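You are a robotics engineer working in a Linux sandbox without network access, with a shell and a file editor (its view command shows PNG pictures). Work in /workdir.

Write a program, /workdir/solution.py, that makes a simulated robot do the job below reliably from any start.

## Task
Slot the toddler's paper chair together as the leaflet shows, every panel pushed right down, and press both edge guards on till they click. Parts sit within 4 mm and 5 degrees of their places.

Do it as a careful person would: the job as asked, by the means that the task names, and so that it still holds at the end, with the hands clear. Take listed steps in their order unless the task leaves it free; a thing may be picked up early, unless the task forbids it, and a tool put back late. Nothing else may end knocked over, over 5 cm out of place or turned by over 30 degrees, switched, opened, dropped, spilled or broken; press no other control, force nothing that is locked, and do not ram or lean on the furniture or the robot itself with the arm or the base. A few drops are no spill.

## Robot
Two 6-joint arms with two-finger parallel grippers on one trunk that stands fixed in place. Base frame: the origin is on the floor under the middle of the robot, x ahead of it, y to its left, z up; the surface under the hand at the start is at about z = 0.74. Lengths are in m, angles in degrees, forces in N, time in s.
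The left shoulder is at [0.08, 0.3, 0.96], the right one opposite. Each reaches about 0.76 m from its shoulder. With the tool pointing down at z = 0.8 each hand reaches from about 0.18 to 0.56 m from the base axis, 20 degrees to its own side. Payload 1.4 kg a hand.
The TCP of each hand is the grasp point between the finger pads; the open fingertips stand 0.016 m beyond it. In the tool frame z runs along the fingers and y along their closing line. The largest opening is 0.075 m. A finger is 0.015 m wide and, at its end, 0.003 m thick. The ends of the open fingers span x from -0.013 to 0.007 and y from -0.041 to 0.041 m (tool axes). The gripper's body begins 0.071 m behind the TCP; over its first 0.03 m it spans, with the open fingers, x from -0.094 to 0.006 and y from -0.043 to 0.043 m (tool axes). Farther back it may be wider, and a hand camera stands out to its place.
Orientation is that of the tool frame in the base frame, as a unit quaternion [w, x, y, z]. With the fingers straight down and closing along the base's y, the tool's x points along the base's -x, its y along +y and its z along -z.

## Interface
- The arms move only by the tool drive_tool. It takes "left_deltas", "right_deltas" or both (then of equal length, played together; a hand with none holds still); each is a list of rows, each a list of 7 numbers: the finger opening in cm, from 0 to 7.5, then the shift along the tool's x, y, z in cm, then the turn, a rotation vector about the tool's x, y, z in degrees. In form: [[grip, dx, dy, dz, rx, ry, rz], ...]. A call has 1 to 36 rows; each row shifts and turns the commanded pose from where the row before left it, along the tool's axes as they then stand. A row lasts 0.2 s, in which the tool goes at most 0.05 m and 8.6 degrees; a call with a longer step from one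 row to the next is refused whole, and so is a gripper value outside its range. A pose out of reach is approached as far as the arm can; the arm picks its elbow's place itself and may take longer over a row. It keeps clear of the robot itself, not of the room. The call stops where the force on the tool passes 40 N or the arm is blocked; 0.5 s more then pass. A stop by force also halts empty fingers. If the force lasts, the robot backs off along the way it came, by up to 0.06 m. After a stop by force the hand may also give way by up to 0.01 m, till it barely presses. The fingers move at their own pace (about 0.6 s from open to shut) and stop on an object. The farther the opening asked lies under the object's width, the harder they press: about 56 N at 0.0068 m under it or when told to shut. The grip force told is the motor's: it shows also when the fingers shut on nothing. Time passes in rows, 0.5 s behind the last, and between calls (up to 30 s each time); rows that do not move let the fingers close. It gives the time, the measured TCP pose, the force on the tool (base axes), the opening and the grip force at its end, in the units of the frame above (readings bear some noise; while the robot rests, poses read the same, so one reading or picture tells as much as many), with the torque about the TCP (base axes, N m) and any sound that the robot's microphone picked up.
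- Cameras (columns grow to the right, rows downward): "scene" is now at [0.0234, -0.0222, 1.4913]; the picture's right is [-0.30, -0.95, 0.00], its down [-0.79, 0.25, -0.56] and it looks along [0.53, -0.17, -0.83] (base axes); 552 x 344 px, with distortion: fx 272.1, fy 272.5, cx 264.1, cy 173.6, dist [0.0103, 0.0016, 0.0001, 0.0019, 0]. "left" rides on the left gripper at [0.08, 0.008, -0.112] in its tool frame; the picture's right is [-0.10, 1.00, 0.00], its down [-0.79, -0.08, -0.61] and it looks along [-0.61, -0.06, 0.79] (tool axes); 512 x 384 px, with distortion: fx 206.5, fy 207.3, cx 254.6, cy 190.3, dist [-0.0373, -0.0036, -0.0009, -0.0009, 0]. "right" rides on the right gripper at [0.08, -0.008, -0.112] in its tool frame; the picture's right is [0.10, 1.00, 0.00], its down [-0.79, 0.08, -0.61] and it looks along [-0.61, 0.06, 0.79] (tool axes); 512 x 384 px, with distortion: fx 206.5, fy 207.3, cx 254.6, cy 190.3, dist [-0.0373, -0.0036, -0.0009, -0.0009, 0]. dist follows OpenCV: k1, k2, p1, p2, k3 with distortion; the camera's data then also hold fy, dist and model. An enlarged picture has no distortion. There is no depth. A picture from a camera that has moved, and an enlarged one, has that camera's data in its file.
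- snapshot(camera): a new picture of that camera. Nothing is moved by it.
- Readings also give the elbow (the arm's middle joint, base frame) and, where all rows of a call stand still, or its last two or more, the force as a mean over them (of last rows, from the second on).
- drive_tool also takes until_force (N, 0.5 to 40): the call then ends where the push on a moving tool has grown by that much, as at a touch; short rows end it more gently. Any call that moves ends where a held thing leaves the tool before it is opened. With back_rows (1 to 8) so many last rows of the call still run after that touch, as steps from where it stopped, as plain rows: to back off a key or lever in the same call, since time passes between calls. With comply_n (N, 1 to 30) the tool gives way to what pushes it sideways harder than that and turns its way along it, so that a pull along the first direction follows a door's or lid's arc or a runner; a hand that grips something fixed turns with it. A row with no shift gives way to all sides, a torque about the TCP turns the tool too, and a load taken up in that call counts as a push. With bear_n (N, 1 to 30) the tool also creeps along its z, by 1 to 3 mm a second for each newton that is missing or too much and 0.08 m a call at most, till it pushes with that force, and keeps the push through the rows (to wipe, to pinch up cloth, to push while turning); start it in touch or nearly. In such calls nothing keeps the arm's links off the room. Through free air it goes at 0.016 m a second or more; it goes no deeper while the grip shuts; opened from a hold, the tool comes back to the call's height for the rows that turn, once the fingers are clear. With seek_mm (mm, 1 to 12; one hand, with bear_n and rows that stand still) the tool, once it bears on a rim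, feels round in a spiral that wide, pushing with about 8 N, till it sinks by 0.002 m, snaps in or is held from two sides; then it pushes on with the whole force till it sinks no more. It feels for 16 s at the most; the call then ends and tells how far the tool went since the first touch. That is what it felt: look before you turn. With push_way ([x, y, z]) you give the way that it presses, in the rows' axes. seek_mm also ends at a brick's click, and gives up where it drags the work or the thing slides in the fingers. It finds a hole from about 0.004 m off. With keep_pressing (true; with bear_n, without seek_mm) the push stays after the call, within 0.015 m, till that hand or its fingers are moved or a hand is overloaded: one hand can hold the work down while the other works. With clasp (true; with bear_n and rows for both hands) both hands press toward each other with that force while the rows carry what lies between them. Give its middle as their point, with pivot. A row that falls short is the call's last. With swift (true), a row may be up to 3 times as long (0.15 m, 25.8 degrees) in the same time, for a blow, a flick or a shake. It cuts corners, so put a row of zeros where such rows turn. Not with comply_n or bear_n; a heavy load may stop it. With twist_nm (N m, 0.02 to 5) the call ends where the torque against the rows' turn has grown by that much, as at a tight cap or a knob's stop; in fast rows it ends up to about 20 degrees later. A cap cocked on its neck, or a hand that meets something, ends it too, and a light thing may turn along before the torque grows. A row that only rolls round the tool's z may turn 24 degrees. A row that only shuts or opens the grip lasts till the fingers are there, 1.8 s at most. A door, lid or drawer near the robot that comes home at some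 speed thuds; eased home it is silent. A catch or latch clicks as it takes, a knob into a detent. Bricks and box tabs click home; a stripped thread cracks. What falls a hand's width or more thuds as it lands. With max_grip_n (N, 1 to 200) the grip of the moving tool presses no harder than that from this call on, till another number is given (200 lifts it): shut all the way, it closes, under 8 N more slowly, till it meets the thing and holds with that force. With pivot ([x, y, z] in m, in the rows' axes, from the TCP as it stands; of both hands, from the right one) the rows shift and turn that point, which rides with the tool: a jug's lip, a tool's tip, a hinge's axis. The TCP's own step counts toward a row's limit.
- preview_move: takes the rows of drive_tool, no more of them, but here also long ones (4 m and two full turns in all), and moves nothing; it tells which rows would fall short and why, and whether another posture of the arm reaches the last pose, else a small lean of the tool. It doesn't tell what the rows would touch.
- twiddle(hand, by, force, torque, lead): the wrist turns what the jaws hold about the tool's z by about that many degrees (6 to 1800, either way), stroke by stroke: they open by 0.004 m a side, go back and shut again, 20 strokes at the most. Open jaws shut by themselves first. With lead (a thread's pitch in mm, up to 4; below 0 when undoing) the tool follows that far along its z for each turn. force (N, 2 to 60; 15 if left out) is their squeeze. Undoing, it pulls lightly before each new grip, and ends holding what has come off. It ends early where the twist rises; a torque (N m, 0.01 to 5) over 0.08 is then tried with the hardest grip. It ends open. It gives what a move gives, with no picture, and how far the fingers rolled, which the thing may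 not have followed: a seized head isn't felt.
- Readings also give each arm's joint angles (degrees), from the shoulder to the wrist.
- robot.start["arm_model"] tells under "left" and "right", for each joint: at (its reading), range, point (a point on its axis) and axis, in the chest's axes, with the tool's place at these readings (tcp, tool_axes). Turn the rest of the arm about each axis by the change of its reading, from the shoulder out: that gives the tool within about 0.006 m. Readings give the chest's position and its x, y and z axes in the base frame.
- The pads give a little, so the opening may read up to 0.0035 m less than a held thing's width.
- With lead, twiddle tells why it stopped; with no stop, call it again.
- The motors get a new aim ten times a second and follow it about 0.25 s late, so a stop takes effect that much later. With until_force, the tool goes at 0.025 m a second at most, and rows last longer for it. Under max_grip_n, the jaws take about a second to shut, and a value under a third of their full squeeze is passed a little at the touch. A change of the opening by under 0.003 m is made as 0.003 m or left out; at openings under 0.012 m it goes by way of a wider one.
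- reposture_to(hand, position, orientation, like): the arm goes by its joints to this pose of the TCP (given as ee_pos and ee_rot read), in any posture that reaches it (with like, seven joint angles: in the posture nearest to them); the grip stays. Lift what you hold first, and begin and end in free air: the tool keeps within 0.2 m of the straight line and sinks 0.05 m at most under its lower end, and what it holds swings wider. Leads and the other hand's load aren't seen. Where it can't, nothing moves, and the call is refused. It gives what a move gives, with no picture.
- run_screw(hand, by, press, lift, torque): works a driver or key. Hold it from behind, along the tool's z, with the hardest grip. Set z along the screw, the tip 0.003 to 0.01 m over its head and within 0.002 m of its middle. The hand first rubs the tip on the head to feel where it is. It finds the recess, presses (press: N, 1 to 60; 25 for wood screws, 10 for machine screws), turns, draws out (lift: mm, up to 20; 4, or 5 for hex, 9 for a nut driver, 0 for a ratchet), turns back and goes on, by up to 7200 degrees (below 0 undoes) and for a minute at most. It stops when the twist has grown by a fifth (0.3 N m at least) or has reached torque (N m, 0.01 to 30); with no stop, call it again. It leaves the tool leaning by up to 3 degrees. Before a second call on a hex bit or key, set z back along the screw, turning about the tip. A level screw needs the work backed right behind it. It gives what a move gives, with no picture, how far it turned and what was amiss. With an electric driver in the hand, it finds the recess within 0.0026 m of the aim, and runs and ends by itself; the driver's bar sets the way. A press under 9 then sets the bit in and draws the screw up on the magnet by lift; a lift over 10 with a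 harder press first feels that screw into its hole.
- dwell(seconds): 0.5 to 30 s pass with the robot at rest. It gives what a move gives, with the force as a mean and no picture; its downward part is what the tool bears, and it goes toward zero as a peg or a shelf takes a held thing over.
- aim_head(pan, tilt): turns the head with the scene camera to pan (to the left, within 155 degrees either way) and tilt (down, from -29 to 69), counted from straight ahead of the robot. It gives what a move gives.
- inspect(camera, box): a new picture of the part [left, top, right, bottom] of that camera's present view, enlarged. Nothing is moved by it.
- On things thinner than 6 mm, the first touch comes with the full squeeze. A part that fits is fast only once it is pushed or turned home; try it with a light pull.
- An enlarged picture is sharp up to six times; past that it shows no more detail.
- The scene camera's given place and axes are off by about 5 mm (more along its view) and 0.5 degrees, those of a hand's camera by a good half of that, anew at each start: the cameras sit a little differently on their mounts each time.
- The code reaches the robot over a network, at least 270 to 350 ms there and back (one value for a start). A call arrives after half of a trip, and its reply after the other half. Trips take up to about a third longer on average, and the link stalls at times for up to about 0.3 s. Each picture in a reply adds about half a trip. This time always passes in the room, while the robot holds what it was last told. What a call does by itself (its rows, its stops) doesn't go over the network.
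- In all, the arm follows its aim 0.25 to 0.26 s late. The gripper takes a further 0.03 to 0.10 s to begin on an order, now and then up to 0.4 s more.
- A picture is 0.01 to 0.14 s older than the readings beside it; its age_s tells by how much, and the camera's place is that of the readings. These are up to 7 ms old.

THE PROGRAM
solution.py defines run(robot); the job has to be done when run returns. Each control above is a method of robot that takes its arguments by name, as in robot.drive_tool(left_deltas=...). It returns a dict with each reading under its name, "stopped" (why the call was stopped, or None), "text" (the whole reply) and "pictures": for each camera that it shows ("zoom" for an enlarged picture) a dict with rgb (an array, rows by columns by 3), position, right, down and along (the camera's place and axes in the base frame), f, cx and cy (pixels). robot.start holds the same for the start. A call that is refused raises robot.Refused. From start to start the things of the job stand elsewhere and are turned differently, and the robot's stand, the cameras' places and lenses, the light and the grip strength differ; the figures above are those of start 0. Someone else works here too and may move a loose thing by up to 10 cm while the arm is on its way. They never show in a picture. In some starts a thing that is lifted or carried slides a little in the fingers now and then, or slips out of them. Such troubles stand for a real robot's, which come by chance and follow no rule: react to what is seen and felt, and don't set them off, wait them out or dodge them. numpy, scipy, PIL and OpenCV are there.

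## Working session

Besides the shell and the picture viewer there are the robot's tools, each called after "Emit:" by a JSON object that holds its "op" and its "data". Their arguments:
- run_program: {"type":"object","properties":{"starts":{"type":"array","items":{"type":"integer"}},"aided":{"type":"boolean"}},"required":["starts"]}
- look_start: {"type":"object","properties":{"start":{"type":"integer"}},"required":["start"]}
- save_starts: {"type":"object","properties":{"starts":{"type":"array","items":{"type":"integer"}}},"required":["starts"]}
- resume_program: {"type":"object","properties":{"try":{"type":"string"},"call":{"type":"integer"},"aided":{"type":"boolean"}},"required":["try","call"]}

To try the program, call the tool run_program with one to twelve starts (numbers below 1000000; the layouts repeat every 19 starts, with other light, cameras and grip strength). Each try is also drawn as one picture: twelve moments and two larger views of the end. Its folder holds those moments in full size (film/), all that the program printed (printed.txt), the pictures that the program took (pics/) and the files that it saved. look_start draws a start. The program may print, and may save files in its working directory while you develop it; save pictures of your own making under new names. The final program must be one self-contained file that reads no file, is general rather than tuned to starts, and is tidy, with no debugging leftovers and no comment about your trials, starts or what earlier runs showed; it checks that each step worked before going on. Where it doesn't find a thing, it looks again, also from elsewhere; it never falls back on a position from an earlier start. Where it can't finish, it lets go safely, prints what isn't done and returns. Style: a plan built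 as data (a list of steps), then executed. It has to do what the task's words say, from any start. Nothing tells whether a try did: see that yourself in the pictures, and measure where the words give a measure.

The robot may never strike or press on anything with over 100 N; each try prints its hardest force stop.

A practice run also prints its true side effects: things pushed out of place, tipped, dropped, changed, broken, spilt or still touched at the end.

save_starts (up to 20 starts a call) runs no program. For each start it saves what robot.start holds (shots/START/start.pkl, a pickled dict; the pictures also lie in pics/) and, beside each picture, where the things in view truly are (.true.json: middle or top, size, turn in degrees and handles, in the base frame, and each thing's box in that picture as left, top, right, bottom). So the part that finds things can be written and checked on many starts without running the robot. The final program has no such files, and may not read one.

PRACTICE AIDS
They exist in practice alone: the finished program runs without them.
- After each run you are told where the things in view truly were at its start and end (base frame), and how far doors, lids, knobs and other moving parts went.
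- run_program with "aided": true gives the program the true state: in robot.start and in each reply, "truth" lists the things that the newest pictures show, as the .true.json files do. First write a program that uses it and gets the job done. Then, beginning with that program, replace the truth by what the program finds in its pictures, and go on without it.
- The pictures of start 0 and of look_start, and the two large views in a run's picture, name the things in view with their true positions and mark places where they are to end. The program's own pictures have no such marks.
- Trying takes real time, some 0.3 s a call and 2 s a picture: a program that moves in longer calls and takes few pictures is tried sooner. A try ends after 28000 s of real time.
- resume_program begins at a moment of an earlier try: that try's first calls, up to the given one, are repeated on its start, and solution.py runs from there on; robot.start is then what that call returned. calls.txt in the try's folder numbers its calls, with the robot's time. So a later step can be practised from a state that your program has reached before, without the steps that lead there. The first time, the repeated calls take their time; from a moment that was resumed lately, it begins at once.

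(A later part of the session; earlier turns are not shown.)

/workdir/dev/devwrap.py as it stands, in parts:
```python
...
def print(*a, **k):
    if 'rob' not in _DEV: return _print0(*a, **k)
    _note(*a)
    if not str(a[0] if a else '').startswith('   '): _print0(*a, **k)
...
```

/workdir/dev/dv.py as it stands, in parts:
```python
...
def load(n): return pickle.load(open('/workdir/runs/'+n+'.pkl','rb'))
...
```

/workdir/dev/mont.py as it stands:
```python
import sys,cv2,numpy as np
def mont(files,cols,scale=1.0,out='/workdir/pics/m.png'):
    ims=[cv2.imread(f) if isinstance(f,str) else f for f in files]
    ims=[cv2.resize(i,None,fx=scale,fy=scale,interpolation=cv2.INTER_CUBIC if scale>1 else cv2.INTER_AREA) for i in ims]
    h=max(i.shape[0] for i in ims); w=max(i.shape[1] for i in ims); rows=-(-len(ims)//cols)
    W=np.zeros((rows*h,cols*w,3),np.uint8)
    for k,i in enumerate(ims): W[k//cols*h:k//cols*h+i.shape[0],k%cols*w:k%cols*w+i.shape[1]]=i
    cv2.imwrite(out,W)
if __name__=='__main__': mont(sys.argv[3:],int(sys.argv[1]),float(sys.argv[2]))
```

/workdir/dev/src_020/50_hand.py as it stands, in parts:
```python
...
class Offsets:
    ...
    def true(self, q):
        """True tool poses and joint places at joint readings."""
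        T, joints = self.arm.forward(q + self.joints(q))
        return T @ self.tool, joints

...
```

```bash
cd /workdir/dev; cat src/70_panels.py; cat src/45_fallen.py
```

```text
# ---------------------------------------------------------------- slotting parts in from above

ALONG, ACROSS = 0, 1
SEATED_SPREAD = spread([1.2, 0.8, 5], [1.0, 1.5, 0.3])


def slotting_ease(cell, hand, part, place, grips):
    """For the two ways round in which a part fits its place, and for each grip: how easily a hand gets it there."""
    kind, obstacles = KINDS[part.shape], cell.fixtures(part)
    return np.array([hand.ease((raised(poses, kind.release), kind.width + 0.012, obstacles),
                               (raised(poses, kind.catches[0] + 0.025), kind.width, obstacles))
                     for poses in (tool_poses(cell.frame.T @ way, grips) for way in (place, place @ HALF_TURN))])


def slotting_grips(cell, hand, part, place):
    """The grips by the top with which a hand gets a part into its place, the best first."""
    grips = top_grips(part.shape)
    ease = slotting_ease(cell, hand, part, place, grips).max(0)
    return sorted((grip._replace(cost=grip.cost + 12 - e, final=True) for grip, e in zip(grips, ease) if e > 2),
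                  key=lambda grip: grip.cost)


def plan_top_grip(cell, hand, part, place):
    """The best grip for taking a part and slotting it in, and its ease."""
    kind, grips, plumb = KINDS[part.shape], top_grips(part.shape), righted(part, part.shape.hull[1, 2])
    if 3 * DEG < abs(lean_of(part)) < 20 * DEG:
        grips = grips + [grip._replace(T=plumb @ grip.T, back=part.T[2, :3], cost=grip.cost + 3) for grip in grips]
    poses = tool_poses(part.T, grips)
    ease = hand.ease((poses, kind.opening, cell.fixtures(part)), (raised(poses, 0.1), kind.opening, []),
                     (tool_poses(part.T, grips, 0.065), kind.opening, []))
    if not part.on and part.shape is not CHANNEL:
        ease[fingertip_gaps(cell, part, grips) < 1] = -99
    grips, ease = list(itertools.compress(grips, ease > -3)), ease[ease > -3]
    if not grips:
        return -99, None
    ease = np.minimum(ease, slotting_ease(cell, hand, part, place, grips).max(0))
    k = np.where(ease > 4, ease - 0.7 * np.array([grip.cost for grip in grips]), ease - 4).argmax()
    return ease[k], grips[k]._replace(final=True)


def post_watcher(cell, hand, spot, busy=(), steep=0.45):
    """Takes an idle hand to where its camera looks across the chair at a spot in it, clear of the busy bodies."""
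    if np.array_equal(hand.watching, spot):
        return
    random, count, target = np.random.default_rng(0), 5000, apply(cell.frame.T, spot)
    aside = random.uniform((-0.15, 0.13, 0.02), (0.03, 0.42, 0.22 + steep - 0.45), (count, 3)) * [1, hand.arm.sign, 1]
    eyes, distances = apply(cell.frame.T, spot + aside), np.linalg.norm(aside, axis=1)
    sights = unit(target - eyes)
    rays = unit(hand.camera.rays(random.uniform((0.22, 0.15), (0.78, 0.3), (count, 2)) * hand.camera.size))
    turns = (Rotation.from_rotvec(sights * random.uniform(-np.pi, np.pi, (count, 1)))
             * Rotation.from_rotvec(unit(np.cross(rays, sights)) * np.arccos((rays * sights).sum(1, keepdims=True))))
    poses = np.tile(np.eye(4), (count, 1, 1))
    poses[:, :3, :3], poses[:, :3, 3] = turns.as_matrix(), eyes - turns.apply(hand.camera.T[:3, 3])
    q, room = hand.offsets.reading(poses)
    costs = (7 * abs(aside[:, 0]) / distances + 8 * distances + 7 * steep * abs(aside[:, 2] / distances - steep)
             + 0.5 * np.linalg.norm(q - hand.joints(), axis=1) + 100 * (room < 6))
    best = np.argsort(costs)[:min(300, (room >= 6).sum())]
    if len(best):
        best = best[hand.room(q[best], [*cell.obstacles(hand), *busy], hand_balls(hand.opening)) > 0.035][:20]
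    if not len(best):
        raise Trouble(f"the {hand.side} hand finds no place to watch from")
    posts = apply(cell.frame.T, [(spot[0], y, spot[2]) for y in (-0.14, -0.1, 0.1, 0.14)])
    beside = apply(cell.frame.T, spot + np.outer((-0.017, 0.017), X))
    landmarks = apply(cell.frame.T, FRAME.middle[FRAME.middle[:, 2] > SEAT * MM])
    for k in best:
        own = hand.bodies(q[k])
        shown = hand.camera.holds(hand.camera.project(apply(inverse(poses[k]), landmarks)))
        costs[k] += (8 * hidden(beside, eyes[k], [*busy]).mean() + 2 * hidden(posts, cell.wide.T[:3, 3], own).sum()
                     - 3 * (shown & ~hidden(landmarks, eyes[k], [own[0], *busy])).mean())
    k = best[costs[best].argmin()]
    print("   watch", hand.side, (aside[k] / MM).round(), (q[k] / DEG).round(), round(costs[k], 1), len(best))
    hand.travel(q[k])
    hand.watching = spot


def holding(cell, hand, place, height=0.0):
    """The tool pose at which a hand holds its load so high above a place in the chair."""
    return raised(cell.frame.T @ place @ inverse(hand.hold), height)


def lower_in(cell, hand, place, catches, release, look_anew, within=3 * MM):
    """Lowers the held part into its slots in stages, to release above its place.

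    catches are the heights at which it can come down on a rim, each with the axis along which it is then likely off.
    There it is lifted a little, looked at and tried beside that spot.
    """
    part, beside, top = hand.load, np.zeros(3), catches[0][0]

    def above(height):
        return holding(cell, hand, place @ shift(beside), height)

    def lower(height):
        hand.straight(above(height), onward=True)
        print("   lowered", round(height / MM), (twist(cell.frame.T @ place, part.T) * [1e3, 1e3, 1e3, 57, 57, 57]).round(1))
        return twist(cell.frame.T @ place @ shift(beside), part.T)[:3]

    def passes(catch):
        goal = max(catch - 0.014, release)
        if hand.where()[2, 3] > above(catch + 0.009)[2, 3] and np.linalg.norm(lower(catch + 0.006)[:2]) > within / 2.5:
            lower(catch + 0.003)
        return any(lower(goal)[2] < max(goal + 0.004, catch - 0.007) for _ in range(2))

    hand.travel(shift(-cell.frame.T[:3, 0] * 0.01) @ above(top + 0.03 + 0.015 * hand.offsets.doubt(above(top))))
    close_in(hand, lambda: above(top + 0.014), look_anew, within)
    if part.shape is CHANNEL:  # the fingertips come down on its neighbours
        release = max(release, CHANNEL.hull[1, 2] - apply(inverse(hand.hold), FINGER_OUTLINE)[:, 2].min() + MM)
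    for catch, axis in catches:
        nudges = iter((0, 1, -1, 2, -2))
        while not passes(catch):
            hand.straight(above(catch + 0.014))
            nudge = next(nudges, None)
            if nudge is None:
                hand.straight(above(top + 0.02))
                raise Trouble(f"the {part.name} does not go into its slots")
            look_anew()
            beside[axis] = nudge * within
            hand.settle(above(catch + 0.014), within / 3)
    if catches[-1][0] - 0.014 > release + MM:
        lower(release)


def height_off(cell, part, place):
    """How far a part stands above or below its place, at its middle or halfway to an end."""
    points = part.shape.corners * [0.5, 0, 0]
    return abs(apply(part.T, points) - apply(cell.frame.T @ place, points))[:, 2].max()


def look_at_seat(cell, hand, part, place):
    """Finds a part that was let go at a place. Returns the share of its edges that agree."""
    views = cell.observe(hand, around(cell, part))
    return match(Freedom([part], part.T, SEATED_SPREAD), views, [part], cell.things, (0.3, 1, 3), 0.8)


def press_down(cell, part, place):
    """Presses with closed fingers on the top of a part, toward its higher end. Returns the hand that did it."""
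    options = list(itertools.product((0, 25, 75, 100), (-20, -10, 0, 10, 20, 30, 65, 75, 85), (90, -90)))
    top, end = part.shape.hull[1, 2], np.sign(part.T[2, 0]) or 1
    best_spot = 100 if abs(part.T[2, 0]) > DEG else 0
    touches = np.array([top_grip([end * spot * MM, 0, top], tilt * DEG, spin * DEG)
                        @ shift([0.002, 0, -0.015] if tilt < 45 else [-0.005, 0, -0.007]) for spot, tilt, spin in options])
    poses, costs = part.T @ touches, np.array([abs(tilt) / 30 + abs(spot - best_spot) / 40 for spot, tilt, _ in options])
    ease = np.array([hand.ease((raised(poses, 0.04), 0, []), (poses, 0, cell.fixtures(part))) for hand in cell.hands])
    h, k = np.unravel_index((ease - costs * (ease > 4) - 8 * (ease <= 4)).argmax(), ease.shape)
    if ease[h, k] < 0:
        raise Trouble(f"the top of the {part.name} cannot be reached")
    hand, touch = cell.hands[h], inverse(cell.frame.T) @ poses[k]
    cell.make_way(hand)
    hand.travel(raised(poses[k], 0.04), 0)
    close_in(hand, lambda: raised(cell.frame.T @ touch, 0.02), lambda: look(cell, hand, around(cell, part)))
    for height in (0.008, -0.006):
        hand.straight(raised(cell.frame.T @ touch, height), onward=True)
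    hand.push(-8 * Z)
    hand.rise(0.045)
    return hand


def see_home(cell, hand, part, place, find=look_at_seat, mend=press_down):
    """Makes sure that a part is right down in its slots."""
    for attempt in range(4):
        hand = mend(cell, part, place) if attempt else hand
        part.T = cell.frame.T @ place
        share = find(cell, hand, part, place)
        print("   seated", round(share, 2), (twist(cell.frame.T @ place, part.T) * [1e3, 1e3, 1e3, 57, 57, 57]).round(1))
        if share < 0.5:
            break
        if height_off(cell, part, place) < 3.2 * MM:
            return
    part.on = None
    raise Trouble(f"the {part.name} is not seen right down in its slots")


def take_by_top(cell, hand, parts, place):
    """Picks up the handiest of these parts, if the hand can slot it in with the same grip."""
    (ease, grip), part = max(((plan_top_grip(cell, hand, part, place), part) for part in parts),
                             key=lambda option: min(option[0][0], 6) + 100 * option[1].T[1, 3])
    if ease >= (0 if part.on or part.shape is CHANNEL and abs(lean_of(part)) < 30 * DEG else 4):
        print("   grip", hand.side, round(ease), round(grip.T[0, 3] / MM), round(np.arcsin(grip.T[0, 2]) / DEG), round(np.arcsin(grip.T[1, 2]) / DEG))
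        cell.make_way(hand)
        pick_up(cell, hand, part, grip)
    return part


def fetch(cell, name, place):
    """Gets a part of this name into a hand, by its top. One that has fallen over goes by both hands."""
    part = cell.holder() and cell.holder().load
    if not part:
        parts, hand = cell.waiting(name), getattr(cell, KINDS[SHAPES[name]].side)
        get_bearings(cell, hand, parts[0].on or parts[len(parts) // 2])
        part = take_by_top(cell, hand, parts, place)
        if not hand.load:
            get_bearings(cell, cell.other(hand), cell.frame)
            take_by_top(cell, cell.other(hand), [part], place)
    if not cell.holder() or not cell.holder().last_grip.final:
        pass_along(cell, part, {hand: slotting_grips(cell, hand, part, place) for hand in cell.hands})
        cell.make_way(cell.holder())


def slot_in(cell, name, place):
    """Lowers a cross bar, rib or channel into its slots."""
    kind = KINDS[SHAPES[name]]
    hand = getattr(cell, kind.side)
    if not cell.placed(name, place):
        fetch(cell, name, place)
        hand = cell.holder()
        part, grip = hand.load, hand.last_grip._replace(T=inverse(hand.hold))
        way = (place, place @ HALF_TURN)[slotting_ease(cell, hand, part, place, [grip]).argmax()]
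        lower_in(cell, hand, way, list(zip(kind.catches, (ACROSS, ALONG))), kind.release,
                 lambda: look(cell, hand, around(cell, part)))
        let_go(hand, cell.frame)
        part.T = cell.frame.T @ place
        hand.straight(raised(hand.where(), 0.055))
    see_home(cell, hand, cell.placed(name, place), place)


def around(cell, part):
    """Points that the scene camera should take in to show a part and the chair under it."""
    seat = list(itertools.product((-0.148, 0.148), (-0.125, 0.125), [SEAT * MM - 0.04]))
    return np.vstack([part.corners(), apply(cell.frame.T, seat)])


def cube_round(point, reach=0.03):
    return point + reach * np.array(list(itertools.product((-1, 1), repeat=3)))


def in_chair(x, y, z, turn=0):
    return pose(Z * turn * DEG, np.array([x, y, z]) * MM)


# ---------------------------------------------------------------- where a fallen part may lie

TABLE_TOP = 0.74
GRID, GRID_SIZE = 0.003, (320, 600)
FALLEN_SPREAD = spread(3, [5, 1.2, 1.2])


def on_grid(points):
    return (points[..., :2] + [0, 0.9]) / GRID


def height_under(heights, points):
    columns, rows = np.moveaxis(np.int32(on_grid(points) + 0.5), -1, 0)
    return heights.take(rows * GRID_SIZE[0] + columns, mode="clip")


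def box_corners(bodies):
    return [apply(body.T, list(itertools.product(*box.T))) for body in bodies for box in body.shape.boxes]


def paint(layer, pixels, value):
    cv2.fillConvexPoly(layer, cv2.convexHull(np.int32(pixels + 0.5)), value)


def relief(bodies):
    """How high the bodies stand, on a grid over the table."""
    heights = np.full(GRID_SIZE[::-1], TABLE_TOP, np.float32)
    for box in sorted(box_corners(bodies), key=lambda box: box[:, 2].max()):
        paint(heights, on_grid(box), box[:, 2].max())
    return heights


@functools.cache
def rim_of(shape):
    """Points close together along the outer edges of a part, 3 mm within it."""
    lines = [np.linspace(-half, half, int(half / 0.004) + 1) for half in shape.hull[1] - 3 * MM]
    return np.array([p for p in itertools.product(*lines) if sum(v in line[[0, -1]] for v, line in zip(p, lines)) > 1])


def lowered(shape, heights, guesses):
    """The poses at which a part comes down on a relief, for rows of x, y, yaw, pitch and roll."""
    poses = np.tile(np.eye(4), (len(guesses), 1, 1))
    poses[:, :3, :3], poses[:, :2, 3] = Rotation.from_euler("ZYX", guesses[:, 2:]).as_matrix(), guesses[:, :2]
    rim = carried(poses, rim_of(shape))
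    poses[:, 2, 3] = (height_under(heights, rim) - rim[..., 2]).max(1) + 3 * MM
    return poses


def direction(ways):
    return np.int32(np.arctan2(ways[..., 1], ways[..., 0]) * DIRECTIONS / np.pi + DIRECTIONS + 0.5) % DIRECTIONS


class Clues:
    """What a view shows of a part's colour, and of edges, that the known bodies do not explain."""

    def __init__(self, view, part, bodies, heights):
        self.view, self.shape, self.blurred = view, part.shape, {}
        expected, free = np.zeros(view.size[::-1], np.float32), np.pad(np.ones(view.size[::-1] - 2, np.float32), 1)
        for box in box_corners([body for body in bodies if body.colour == part.colour]):
            paint(expected, view.project(box), 1)
        for box in box_corners(view.covers):
            if (apply(inverse(view.T), box)[:, 2] > 0).all():
                paint(free, view.project(box), 0)
        shown = view.colour_map(part.colour)
        self.colours = (shown * (1 - cv2.dilate(expected, None)) - 0.7 * (1 - shown)) * free
        self.edges = view.edge_maps(0) * free
        for body in bodies:
            index = seen_edges(view, body, bodies)
            ends = [view.project(apply(body.T, (body.shape.middle + s * body.shape.half)[index])) for s in (-1.2, 1.2)]
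            for a, b, layer in zip(*np.int32(np.array(ends) + 0.5).tolist(), direction(ends[1] - ends[0])):
                for k in range(layer - 2, layer + 3):
                    cv2.line(self.edges[k % DIRECTIONS], a, b, 0, 2)
        eye, self.shade = view.T[:3, 3], heights  # below the shade a point is hidden
        for share in np.arange(0.2, 0.99, 0.005):
            toward_eye = np.c_[share * np.eye(2), (1 - share) * on_grid(eye)]
            nearer = cv2.warpAffine(heights, toward_eye, GRID_SIZE, flags=cv2.WARP_INVERSE_MAP)
            self.shade = np.maximum(self.shade, eye[2] + (nearer - eye[2]) / share)

    def merits(self, poses, blur, pick):
        """How well the part suits the clues at these poses, judged by some of its pieces of edge."""
        view, shape = self.view, self.shape
        if blur not in self.blurred:
            self.blurred[blur] = np.array([cv2.GaussianBlur(layer, (0, 0), blur) * blur ** 0.7 for layer in self.edges])
        inside, middles = carried(poses, shape.inside[:len(pick) // 2]), carried(poses, shape.middle[pick])
        shown = [points[..., 2] > height_under(self.shade, points) - 4 * MM for points in (inside, middles)]
        eyes = np.einsum("nji,nj->ni", poses[:, :3, :3], view.T[:3, 3] - poses[:, :3, 3])
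        facing = ((eyes @ shape.faces[pick].reshape(-1, 3).T).reshape(len(poses), -1, 2) > 0).any(2)
        pixels = view.project(middles)
        ways = view.project(carried(poses, (shape.middle + shape.half)[pick])) - pixels
        lengths = (np.linalg.norm(ways, axis=2) * np.linalg.norm(eyes, axis=1, keepdims=True) / (view.f * 0.004)).clip(0, 1)
        columns, rows = np.moveaxis(np.int32(pixels + 0.5).clip(0, view.size - 1), -1, 0)
        edges = (self.blurred[blur][direction(ways), rows, columns] - 0.05) * lengths * facing * shown[1]
        areas = abs(unit(eyes)) @ unit(1 / shape.hull[1])
        return 2 * edges.mean(1) + areas * (view.at(self.colours, inside) * shown[0]).mean(1)


def fallen_poses(part, views, bodies, scatter, count=60000):
    """Distinct poses round where a part was lost that rest on something and suit the pictures, the best first."""
    random, shape, heights = np.random.default_rng(0), part.shape, relief(bodies)
    clues = [Clues(view, part, bodies, heights) for view in views]
    tips = np.array([[0, 0, 0, 0, 0], [0, 0, 0, 4, 0], [0, 0, 0, -4, 0], [0, 0, 0, 0, 15], [0, 0, 0, 0, -15]]) * DEG
    guesses = random.normal(size=(count, 5)) * [scatter, scatter, 8 * scatter, 0.45, 9] + [*part.T[:2, 3], heading(part.T), 0, 0]
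    guesses[::2, 3], guesses[::3, 4] = 0, random.integers(4, size=count // 3) * np.pi / 2
    for blur, keep, children in ((4, 3000, 6), (3, 1000, 12), (2, 400, 20), (1.5, 200, 30), (1, 200, 0)):
        pick, values = random.permutation(len(shape.middle))[:40 if blur > 2 else 120], []
        for some in np.array_split(guesses, len(guesses) // 2000):
            poses = lowered(shape, heights, some)
            values += list(np.mean([clue.merits(poses, blur, pick) for clue in clues], axis=0))
        best = np.argsort(values)[-6 * keep:]
        levels = np.array([lowered(shape, heights, guesses[best] + tip)[:, 2, 3] for tip in tips])
        best = best[np.argsort(30 * (levels[0] - levels.min(0) - 2 * MM).clip(0, 0.008) - np.take(values, best))]
        kinds = np.round(guesses[best] / [0.08, 0.02, 0.2, 0.3, 0.6])
        parents = guesses[best[np.sort(np.unique(kinds, axis=0, return_index=True)[1])[:keep]]]
        steps = random.normal(size=(children, len(parents), 5)) * (random.random((children, len(parents), 5)) < 0.6)
        guesses = np.vstack([parents, *(parents + steps * blur * [0.003, 0.002, 0.012, 0.02, 0.05])])
    found = []
    for T in lowered(shape, heights, guesses):
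        if all(abs(apply(T, shape.corners) - apply(other, shape.corners)).max() > 0.02 for other in found):
            found.append(T)
    return found[:12]


def best_fit(part, poses, views, bodies):
    """The part at the pose near one of these where it explains the most edges, and how many more than without it."""
    def explained(things):
        share, count = agreement(views, things, things)
        return (share - 0.6) * count

    fits, plain = [], explained(bodies)
    for T in poses:
        probe = Body(part.name, part.shape, T, part.colour)
        share = match(Freedom([probe], T, FALLEN_SPREAD), views, [probe], bodies, (1,), 1)
        inside = apply(probe.T, probe.shape.inside)
        painted = np.concatenate([view.colour_at(part.colour, inside)[~hidden(inside, view.T[:3, 3], bodies + view.covers)] for view in views])
        if share > 0.5 and painted.sum() > 0.4 * len(painted) and overlap(probe, [b for b in bodies if b.shape is part.shape]) < 0.3:
            fits.append((explained(bodies + [probe]) - plain, probe))
    return max(fits, key=lambda fit: fit[0], default=(0, None))


def best_side_up(part, views, bodies):
    return best_fit(part, [part.T @ pose(X * roll * DEG) for roll in (0, 90, 180, 270)], views, bodies)
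```

```bash
cd /workdir; head -30 runs/020_start47/notes.txt | cut -c1-200; cat dev/x6.py; ls shots/9 shots/9/pics; python3 -c "
import json,glob
f=glob.glob('shots/9/pics/*scene*.true.json')[0]
d=json.load(open(f))
print(type(d))
for t in (d if isinstance(d,list) else d.get('things',d)): print(str(t)[:200])
"
```

```text
   #### 0 frame
   found frame 0.75
   found stand 0.82
   channel [ 0.576 -0.342  0.776] 0.94/160 0.78/40
   channel [ 0.565 -0.413  0.777] 0.85/161 0.90/40
   channel [ 0.555 -0.485  0.776] 0.98/141 0.95/40
   channel [ 0.545 -0.556  0.776] 0.98/127 1.00/39
   frame 3.0 [-135.   -0.    0.   -0.   -0.    4.]
obs 12 r hand -4.2 -6.7 0.5 0.6 2.1 1.9 | hold  | all 0.73/898 0.77/1430 part 0.00/0 0.00/0 | fr -0.5 0.8 
obs 15 r hand 0.5 3.5 2.2 -1.1 0.1 0.1 | hold  | all 0.81/489 0.80/1743 part 0.75/343 0.77/497 | fr -0.8 0.4 
obs 19 r hand 0.4 0.1 -0.4 -0.0 -0.0 -0.0 | hold  | all 0.81/464 0.80/1697 part 0.75/324 0.78/479 | fr -0.3 0.2 
obs 23 r hand -0.7 -1.0 -1.0 0.1 -0.1 0.0 | hold  | all 0.83/409 0.80/1677 part 0.79/276 0.78/452 | fr -0.4 0.0 
   found frame 0.79
   found stand 0.83
   channel [ 0.575 -0.341  0.776] 0.94/160 0.88/40
   channel [ 0.565 -0.413  0.776] 0.87/161 0.93/40
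   channel [ 0.555 -0.485  0.776] 0.96/141 0.90/40
   channel [ 0.544 -0.556  0.776] 0.98/127 1.00/39
   dragged [ 2. -7.  0. -0. -0. -1.]
   frame 7.5 [-75.   0.  -0.  -0.   0.  -8.]
obs 39 l hand -4.2 10.4 15.0 -3.8 0.5 1.9 | hold  | all 0.73/1048 0.86/981 part 0.00/0 0.00/0 | fr -0.2 0.0 
obs 42 l hand 0.3 -1.8 -1.4 0.2 0.5 -0.4 | hold  | all 0.78/1272 0.87/1300 part 0.85/335 0.84/440 | fr 0.3 0.0 0
obs 46 l hand 0.3 -0.3 -0.1 0.0 0.1 0.1 | hold  | all 0.78/1182 0.87/1257 part 0.83/323 0.86/431 | fr 0.1 -0.1 
obs 49 l hand -2.2 1.1 0.1 -0.1 -0.1 -0.2 | hold  | all 0.76/968 0.87/1179 part 0.78/250 0.85/420 | fr -0.0 0.1 
   found frame 0.8
   found stand 0.83
   channel [ 0.574 -0.34   0.776] 0.94/145 0.79/34
   channel [ 0.564 -0.412  0.776] 0.87/161 0.93/40
   channel [ 0.554 -0.483  0.776] 0.95/141 0.88/40
   channel [ 0.544 -0.555  0.775] 0.97/127 0.97/39


_DROPS = {9: [('channel', 'carry', 1, 8), ('yellow slat', 'carry', 1, 5)],
          10: [('rear bar', 'carry', 1, 4), ('channel', 'carry', 2, 6)],
          15: [('left rib', 'carry', 1, 4), ('red slat', 'carry', 1, 4), ('guard', 'carry', 1, 6)],
          16: [('channel', 'carry', 1, 10), ('green slat', 'right', 1, 5)]}
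_OFF = {10: 'green slat', 16: 'yellow slat'}
_release0, _push0, _pushes = release_slat, Hand.push, []
def release_slat(cell, slat, place):
    if _OFF.get(_DEV.get('layout')) == slat.name:
        del _OFF[_DEV['layout']]; print('   TEST OFFSET'); place = place @ shift(X * 0.006)
    _release0(cell, slat, place)
def _push(h, force):
    if h.load:
        _pushes.append(h.load)
        if _pushes.count(h.load) == 1 and (len(_pushes) == 1 or _DEV['layout'] in (9, 15)): print('   TEST WEAK'); force = force * 0.3
    _push0(h, force)
Hand.push = _push
_play0, _take0, _T0 = Hand.play, Hand.take, _tm.time()
_armed, _done = {}, set()
def _take(h, part, hold):
    fresh = h.load is not part
    _take0(h, part, hold)
    if not fresh: return
    _armed.pop(h.side, None)
    nth = 1 + sum(b.name == part.name and b.on is h.cell.frame for b in h.cell.things)
    for d in _DROPS.get(_DEV.get('layout'), ()):
        if d[0] == part.name and d[2] == nth and d not in _done and (d[1] != 'right' or h.side == 'right'):
            _armed[h.side] = d
def _play(h, postures, **o):
    d = _armed.get(h.side)
    if d and h.load and not o and np.ndim(postures) == 2 and _sys._getframe(1).f_code.co_name == ('straight' if d[1] == 'lift' else 'travel'):
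        _done.add(_armed.pop(h.side)); r = min(d[3], len(postures) - 1); h.watching = None
        rows = h.rows(postures[:r]); h.opening = min(.075, h.width + .01); rows += h.rows(postures[r:r + 1]); rows += [[rows[-1][0], 0, 0, 0, 0, 0, 0]]
        print('   TEST DROP', d, len(postures))
        h.cell.call('drive_tool', **{h.side + '_deltas': rows}); h.grip(0)
        postures = postures[r:]
    return _play0(h, postures, **o)
Hand.play, Hand.take = _play, _take
def run(robot):
    cell=_cell(robot); _DEV['layout']=_layout(robot); failed=[]
    try:
        if not _CK and not cell.beyond: cell.open_view()
        for k in range(getattr(cell,'next',0),len(PLAN)):
            print('   ####',k,PLAN[k].part)
            if _tm.time()-_T0>3.0*3600: print('out of time'); break
            if failed and (k==len(PLAN)-1 or 'rib' in PLAN[k].part and 'bar' in failed[0]): continue
            if not carry_out(cell,PLAN[k]):
                give_up(cell,PLAN[k:k+1]); failed.append(PLAN[k].part); _rel(cell)
                if len(failed)>2: break
            cell.next=k+1; _check(cell,str(k))
        else: print('done')
    except Exception: print(_tb.format_exc()[-500:])
    _rel(cell)
shots/9:
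pics
start.pkl

shots/9/pics:
000_left.json
000_left.png
000_left.true.json
000_right.json
000_right.png
000_right.true.json
000_scene.json
000_scene.png
000_scene.true.json
<class 'dict'>
{'name': 'toddler chair frame', 'centre': [0.566, -0.082, 0.912], 'size': [0.246, 0.297, 0.344], 'yaw': -89.0, 'tilt': 0, 'foot_top_z': [0.74, 1.084], 'box': [260, 33, 346, 174]}
{'name': 'slotted cross bar', 'centre': [0.528, 0.141, 0.794], 'size': [0.292, 0.006, 0.09], 'yaw': 2.0, 'tilt': 0, 'foot_top_z': [0.749, 0.839], 'box': [229, 102, 240, 178]}
{'name': 'slotted cross bar', 'centre': [0.528, 0.107, 0.794], 'size': [0.292, 0.006, 0.09], 'yaw': 2.0, 'tilt': 0, 'foot_top_z': [0.749, 0.839], 'box': [240, 102, 248, 178]}
{'name': 'seat rib', 'centre': [0.565, 0.244, 0.784], 'size': [0.216, 0.006, 0.07], 'yaw': 2.0, 'tilt': 0, 'foot_top_z': [0.749, 0.819], 'box': [203, 105, 217, 159]}
{'name': 'seat rib', 'centre': [0.566, 0.21, 0.784], 'size': [0.216, 0.006, 0.07], 'yaw': 2.0, 'tilt': 0, 'foot_top_z': [0.749, 0.819], 'box': [213, 105, 224, 160]}
{'name': 'seat rib', 'centre': [0.567, 0.176, 0.784], 'size': [0.216, 0.006, 0.07], 'yaw': 2.0, 'tilt': 0, 'foot_top_z': [0.749, 0.819], 'box': [222, 105, 232, 160]}
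{'name': 'back slat', 'centre': [0.523, 0.311, 0.775], 'size': [0.292, 0.006, 0.052], 'yaw': 2.0, 'tilt': 0, 'foot_top_z': [0.749, 0.801], 'box': [182, 109, 201, 177]}
{'name': 'back slat', 'centre': [0.524, 0.277, 0.775], 'size': [0.292, 0.006, 0.052], 'yaw': 2.0, 'tilt': 0, 'foot_top_z': [0.749, 0.801], 'box': [192, 109, 208, 177]}
{'name': 'back slat', 'centre': [0.522, 0.345, 0.775], 'size': [0.292, 0.006, 0.052], 'yaw': 2.0, 'tilt': 0, 'foot_top_z': [0.749, 0.801], 'box': [172, 109, 192, 177]}
{'name': 'seat channel', 'centre': [0.569, -0.341, 0.775], 'size': [0.292, 0.048, 0.053], 'yaw': -9.0, 'tilt': 0, 'foot_top_z': [0.749, 0.802], 'box': [350, 106, 369, 174]}
{'name': 'seat channel', 'centre': [0.558, -0.412, 0.775], 'size': [0.292, 0.048, 0.053], 'yaw': -9.0, 'tilt': 0, 'foot_top_z': [0.749, 0.802], 'box': [369, 108, 390, 178]}
{'name': 'seat channel', 'centre': [0.547, -0.483, 0.775], 'size': [0.292, 0.048, 0.053], 'yaw': -9.0, 'tilt': 0, 'foot_top_z': [0.749, 0.802], 'box': [390, 116, 412, 182]}
{'name': 'seat channel', 'centre': [0.536, -0.554, 0.775], 'size': [0.292, 0.048, 0.053], 'yaw': -9.0, 'tilt': 0, 'foot_top_z': [0.749, 0.802], 'box': [406, 113, 432, 185]}
{'name': 'edge guard', 'centre': [0.405, 0.235, 0.757], 'size': [0.013, 0.036, 0.017], 'yaw': -88.0, 'tilt': 0, 'foot_top_z': [0.749, 0.766], 'box': [204, 165, 210, 176]}
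{'name': 'edge guard', 'centre': [0.394, 0.184, 0.755], 'size': [0.013, 0.036, 0.017], 'yaw': -128.0, 'tilt': 90, 'foot_top_z': [0.749, 0.762], 'box': [215, 169, 226, 179]}
{'name': 'panel stand', 'centre': [0.525, 0.226, 0.752], 'size': [0.28, 0.31, 0.025], 'yaw': -88.0, 'tilt': 0, 'foot_top_z': [0.74, 0.765], 'box': [172, 115, 253, 182]}
```

```bash
cd /workdir/dev; cat dv.py | head -60; cat sim.py | head -80; python3 - <<'E'
import cv2, numpy as np
ims=[cv2.imread(f'/workdir/shots/{n}/pics/000_scene.png') for n in range(19)]
ims=[cv2.putText(cv2.resize(i,(400,250),interpolation=cv2.INTER_AREA),str(n),(5,20),0,0.7,(0,0,255),2) for n,i in enumerate(ims)]
ims.append(ims[0]*0)
cv2.imwrite('/workdir/pics/m.png',np.vstack([np.hstack(ims[k:k+4]) for k in range(0,20,4)]))
E
```

```text
import glob,pickle,sys,time,json,os
import numpy as np,cv2
np.set_printoptions(precision=3,suppress=True,linewidth=170)
for f in sorted(glob.glob('/workdir/dev/src/[1-9]*.py')): exec(compile(open(f).read(),f,'exec'))
from mont import mont
def load(n): return pickle.load(open('/workdir/runs/'+n+'.pkl','rb'))
def camT(p): return pose(Rotation.from_matrix(np.array([p['right'],p['down'],p['along']]).T).as_matrix(),p['position'])
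def draw(view,bodies,others=(),s=2,gain=1.3,reach=3):
    im=cv2.resize(np.clip(view.rgb[...,::-1]*gain,0,255).astype('u1'),None,fx=s,fy=s,interpolation=cv2.INTER_CUBIC)
    for b in bodies:
        i=seen_edges(view,b,[*bodies,*others])
        if not len(i): continue
        _,_,off,w=edge_offsets(view,b,i,reach)
        A=view.project(apply(b.T,(b.shape.middle-.6*b.shape.half)[i])); B=view.project(apply(b.T,(b.shape.middle+.6*b.shape.half)[i]))
        for a,c,o,k in zip(A,B,off,w):
            cv2.line(im,tuple((((a+.5)*s-.5)*16).astype(int).tolist()),tuple((((c+.5)*s-.5)*16).astype(int).tolist()),(0,255,0) if abs(o)<1.1 and k>.25 else (0,0,255),1,cv2.LINE_AA,4)
    return im
def tpose(t,dyaw=0,z=None):
    c=list(t['centre']); c[2]=c[2] if z is None else z
    return pose([0,0,(t['yaw']+dyaw)*DEG],c)

exec(compile(open('/workdir/dev/devwrap.py').read(),'devwrap','exec'))
Cell.observe=_observe0
loads=_loads; tw=_tw
def obs(run,n):
    """cell, hand, views, (args, kwargs) as they were before that fit"""
    return _loads(open('/workdir/runs/%s/obs%03d.pkl'%(run,n),'rb').read())
def refit(run,n):
    cell,hand,views,(a,k)=obs(run,n); it=iter(views); cell.hand_view=cell.head_view=lambda *a,**k:next(it)
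    T0=hand.where()
    try: cell.observe(hand,*a,**k)
    except Trouble as t: print(t)
    print(run,n,tw(twist(T0,hand.where())),[np.round(agreement([v],[b for b in cell.things if b.on is not hand],cell.things),2) for v in views])
    return cell,hand,views
def logs(run):
    f=open('/workdir/runs/%s/log.pkl'%run,'rb'); o=[]
    while True:
        try: o.append(pickle.load(f))
        except EOFError: return o
"""kinematic mock, no vision"""
from dv import *
import dv
class Mock:
    class Refused(Exception): pass
    def __init__(s,n):
        s.start=pickle.load(open(f'/workdir/shots/{n}/start.pkl','rb')); s.n=n
        s.truth=json.load(open(f'/workdir/shots/{n}/pics/000_scene.true.json'))['things']
        s.r=dict(s.start,text='',stopped=None); s.clock=0; s.told=dict(left=1,right=1); s.calls=0; s.width=lambda h:0
        s.T={h:pose(Rotation.from_quat([*s.r[h+'_ee_rot'][1:],s.r[h+'_ee_rot'][0]]).as_matrix(),s.r[h+'_ee_pos']) for h in('left','right')}
    def drive_tool(s,left_deltas=(),right_deltas=(),**k):
        s.r=dict(s.r); s.clock+=.85+.2*max(len(left_deltas),len(right_deltas)); s.calls+=1
        for h,rows in(('left',left_deltas),('right',right_deltas)):
            assert len(rows)<=36
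            for r in rows:
                assert np.linalg.norm(r[1:4])<=5 and np.linalg.norm(r[4:])<=8.6 and 0<=r[0]<=7.5,r
                if 'until_force' in k: s.clock+=max(0,np.linalg.norm(r[1:4])/2.5-.2)
                s.T[h]=s.T[h]@pose(np.radians(r[4:]),np.array(r[1:4])/100); s.r[h+'_opening']=r[0]/100 or (s.width(h) if s.told[h] else s.r[h+'_opening']); s.told[h]=r[0]
            q=Rotation.from_matrix(s.T[h][:3,:3]).as_quat(); s.r[h+'_ee_pos']=s.T[h][:3,3].copy(); s.r[h+'_ee_rot']=[q[3],*q[:3]]
        return s.r
    def __getattr__(s,n): return lambda **k:s.r
def survey(c):
    if c.beyond: return
    c.wide=Body("v",None,shift([.03,0,1.49]))
    g=lambda n:[t for t in c.robot.truth if n in t['name']]
    c.frame.T=tpose(g('frame')[0],90,.74); b=dict(min(g('bar'),key=lambda t:t['centre'][1])); b['yaw']=(b['yaw']+90)%180-90
    M=tpose(b,0,.74)@shift([0,.119,0])@inverse(c.stand.T)
    for m in c.group(c.stand): m.T=M@m.T
    for t in g('channel'):
        t=dict(t); t['yaw']=(t['yaw']+90)%180-90; c.things.append(Body('channel',CHANNEL,tpose(t)@pose(X*t['tilt']*DEG*(-1 if t['centre'][1]>c.frame.T[1,3]-.3 else 1))))
    for t in g('guard'): c.things.append(Body('guard',GUARD,tpose(t,90)@pose(X*t['tilt']*DEG*np.random.default_rng(int(t['yaw'])+200).choice([-1,1])),'green'))
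    c.beyond=c.unknown_ground()
def observe(c,hand,*a,**k):
    c.robot.clock+=1.5
    hand.offsets.learn(hand.joints(),hand.read(),spread(1,.2)); return []
def patch():
    Cell.wide=None
    Cell.survey=survey; Cell.observe=observe; dv.agreement=lambda *a,**k:(1,100); dv.match=lambda *a:1; dv.find_guards=lambda c:c.waiting("guard")
def new(n):
    patch(); m=Mock(n); c=Cell(m)
    def width(h):
        T=m.T[h]; o=[b for b in c.things if b.shape not in(FRAME,STAND)]
        b=min(o,key=lambda b:clearance(T[None,None,:3,3],np.zeros(1),[b])[0]); y=abs(inverse(b.T)[:3,:3]@T[:3,1])
        return getattr(c,h).last_grip.width-.001
    m.width=width; c.open_view(); c.survey(); return c
def prefill(cell,slats=0):
    chans=sorted([b for b in cell.things if b.shape is CHANNEL],key=lambda b:-b.T[1,3])
    plan=[(cell.named(n),in_chair(x,0,109,90)) for n,x in(('rear bar',BAR_X[1]),('front bar',BAR_X[0]))]
    plan+=[(cell.named(n),in_chair(-33.5,y,119)) for n,y in zip(('right rib','middle rib','left rib'),RIB_Y)]
    plan+=[(b,in_chair(x,0,133.5,90)) for b,x in zip(chans,CHANNEL_X[::-1])]
    plan+=[(cell.named(n+' slat'),in_chair(x,0,f+10,-90)) for n,x,f in zip(('green','yellow','red'),SLAT_X,SLAT_FOOT)][:slats]
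    for p,T in plan: p.T=cell.frame.T@T; p.on=cell.frame
def why(hand,T,opening,obs):
    q,room=hand.offsets.reading(T); P,j=hand.offsets.true(q); balls=hand_balls(opening); balls[balls[:,2]>-.03,3]-=.008
    links,radii=hand.arm.link_balls(j); rid=carried(P,balls)
    own=np.linalg.norm(rid[:,::3,None]-links[:,None,:7],axis=3)-balls[::3,3,None]-radii[:7]
    o=[(b.name,k,round(c*1e3)) for b in obs for k,c in (('h',clearance(rid,balls[:,3],[b])[0]),('l',clearance(links,radii,[b])[0])) if c<.015]
    print('q',(q[0]/DEG).round(),'room',room.round(),'own',round(own.min()*1e3+10),np.unravel_index(own.argmin(),own.shape)[1:],o)
Cell.measure=lambda c,hand,*a:(observe(c,hand),1)[1]
_push=Hand.push
Hand.push=lambda h,f:(_push(h,f),setattr(h.cell,'heard','snap' if np.linalg.norm(f)>20 else ''))
Cell.named=lambda c,n:next(b for b in c.things if b.name==n)
Cell.head_view=lambda *a:None
```

View /workdir/pics/m.png

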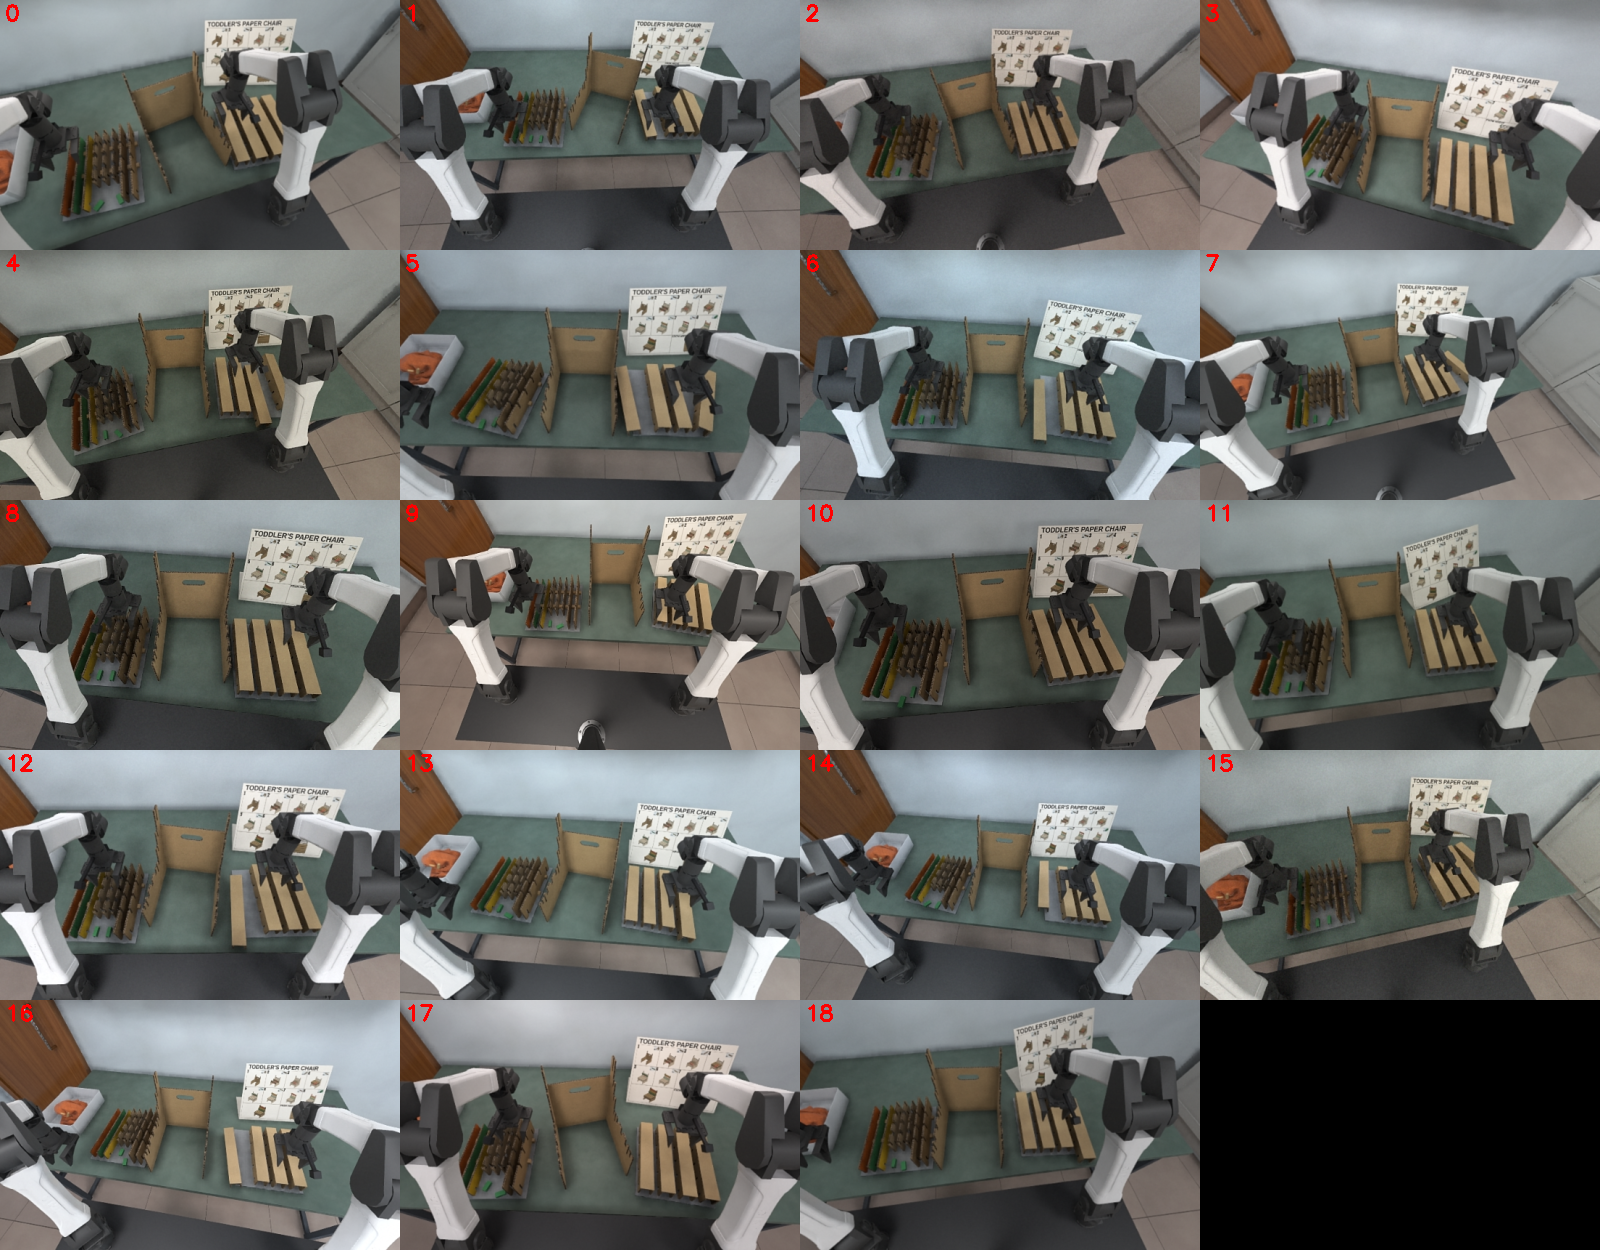

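```bash
cd /workdir; ls runs/020_start47 | grep -v obs | tr '\n' ' '; cat runs/020_start47/printed.txt | tail -5 | cut -c1-400; grep -H "   frame \|dragged" runs/0*/notes.txt | cut -c1-120 | tail -60
```

```text
calls.txt ck_0.pkl ck_1.pkl ck_10.pkl ck_11.pkl ck_2.pkl ck_3.pkl ck_4.pkl ck_5.pkl ck_6.pkl ck_7.pkl ck_8.pkl ck_9.pkl film film.png log.pkl notes.txt pics printed.txt solution.py red slat: the frame is not found
red slat: the frame is not found
Not done: red slat
TRUE in place 9 worst 2.3 ; off: ['k slat [127  11 320] 0 0', ' guard [  3 283  15] 42 90']
TRUE in place 9 worst 2.3 ; off: ['k slat [127  11 320] 0 0', ' guard [  3 283  15] 42 90']
runs/016_start54/notes.txt:   frame 10.0 False
runs/016_start57/notes.txt:   frame 8.5 [-15.  30.   0.  -0.   0.  -8.]
runs/016_start57/notes.txt:   dragged [-1. -7.  0. -0. -0.  0.]
runs/016_start57/notes.txt:   frame 10.0 False
runs/016_start62/notes.txt:   frame 8.5 [-45.  15.   0.   0.  -0.   4.]
runs/016_start66/notes.txt:   frame -1.7 [-135.   15.   -0.   -0.    0.    4.]
runs/016_start66/notes.txt:   dragged [-4. -5.  0.  0. -0. -1.]
runs/016_start66/notes.txt:   frame 7.6 [-45. -15.  -0.   0.   0.   0.]
runs/016_start66/notes.txt:   dragged [ 3.  2.  0.  0. -0. -0.]
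runs/016_start66/notes.txt:   frame 9.1 False
runs/017_start81/notes.txt:   frame 8.5 [-45.  15.   0.  -0.  -0.   4.]
runs/017_start81/notes.txt:   dragged [ 3. -1.  0.  0. -0.  0.]
runs/017_start81/notes.txt:   frame 10.0 False
runs/017_start86/notes.txt:   frame 9.2 [-30.  15.   0.   0.   0.   0.]
runs/017_start86/notes.txt:   dragged [ 7.  2.  0. -0. -0.  1.]
runs/017_start86/notes.txt:   frame 10.0 False
runs/017_start89/notes.txt:   frame 8.0 [-45. -30.  -0.   0.   0.   8.]
runs/017_start89/notes.txt:   dragged [ 5.  1.  0.  0. -0.  1.]
runs/017_start89/notes.txt:   frame 10.0 False
runs/017_start91/notes.txt:   frame 7.5 [-60.  -0.   0.   0.   0.  12.]
runs/017_start91/notes.txt:   dragged [10. -6. -0. -0. -0. -2.]
runs/017_start91/notes.txt:   frame 8.7 False
runs/018_start101/notes.txt:   frame 8.9 [-45.  -0.   0.   0.   0.   0.]
runs/018_start101/notes.txt:   dragged [ 5. -2.  0.  0. -0.  1.]
runs/018_start101/notes.txt:   frame 10.0 False
runs/018_start103/notes.txt:   frame 10.0 False
runs/018_start97/notes.txt:   frame 10.0 False
runs/018_start99/notes.txt:   frame 9.0 [ 0.  0.  0.  0. -0. 12.]
runs/018_start99/notes.txt:   dragged [-2. -1.  0.  0. -0. -1.]
runs/018_start99/notes.txt:   frame 10.0 False
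runs/019_start30/notes.txt:   frame 8.5 [-60. -15.   0.   0.   0.   0.]
runs/019_start30/notes.txt:   dragged [12.  6.  0.  0. -0.  1.]
runs/019_start30/notes.txt:   frame 9.6 [-15.   0.   0.   0.   0.   0.]
runs/019_start30/notes.txt:   dragged [ 5.  2.  0.  0. -0.  0.]
runs/019_start30/notes.txt:   frame 10.0 False
runs/019_start31/notes.txt:   frame 9.3 [ 0.  0.  0. -0.  0.  8.]
runs/019_start31/notes.txt:   dragged [ 3.  7.  0.  0. -0. -1.]
runs/019_start31/notes.txt:   frame 10.0 False
runs/019_start36/notes.txt:   frame 8.6 [-30.   0.   0.  -0.  -0.  -8.]
runs/019_start36/notes.txt:   dragged [ 7.  2.  0.  0. -0.  1.]
runs/019_start36/notes.txt:   frame 10.0 False
runs/019_start37/notes.txt:   frame 9.0 [-15.   0.   0.   0.  -0.   8.]
runs/019_start37/notes.txt:   dragged [ 4.  4.  0.  0. -0. -0.]
runs/019_start37/notes.txt:   frame 10.0 False
runs/020_start29/notes.txt:   frame 8.8 [-30.  15.   0.  -0.  -0.   4.]
runs/020_start29/notes.txt:   dragged [ 9.  3.  0. -0. -0.  1.]
runs/020_start29/notes.txt:   frame 10.0 False
runs/020_start34/notes.txt:   frame 7.5 [-75.   0.   0.  -0.   0.   8.]
runs/020_start34/notes.txt:   dragged [10. -5.  0. -0. -0. -2.]
runs/020_start34/notes.txt:   frame 9.3 [-15.   0.   0.   0.   0.   4.]
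runs/020_start34/notes.txt:   dragged [ 9.  0.  0.  0. -0.  1.]
runs/020_start34/notes.txt:   frame 10.0 False
runs/020_start47/notes.txt:   frame 3.0 [-135.   -0.    0.   -0.   -0.    4.]
runs/020_start47/notes.txt:   dragged [ 2. -7.  0. -0. -0. -1.]
runs/020_start47/notes.txt:   frame 7.5 [-75.   0.  -0.  -0.   0.  -8.]
runs/020_start47/notes.txt:   dragged [14.  4.  0. -0. -0.  1.]
runs/020_start47/notes.txt:   frame 10.0 False
runs/020_start73/notes.txt:   frame 7.5 [-90. -45.   0.   0.   0.   0.]
runs/020_start73/notes.txt:   dragged [ 5.  1.  0.  0. -0.  1.]
runs/020_start73/notes.txt:   frame 10.0 False
```

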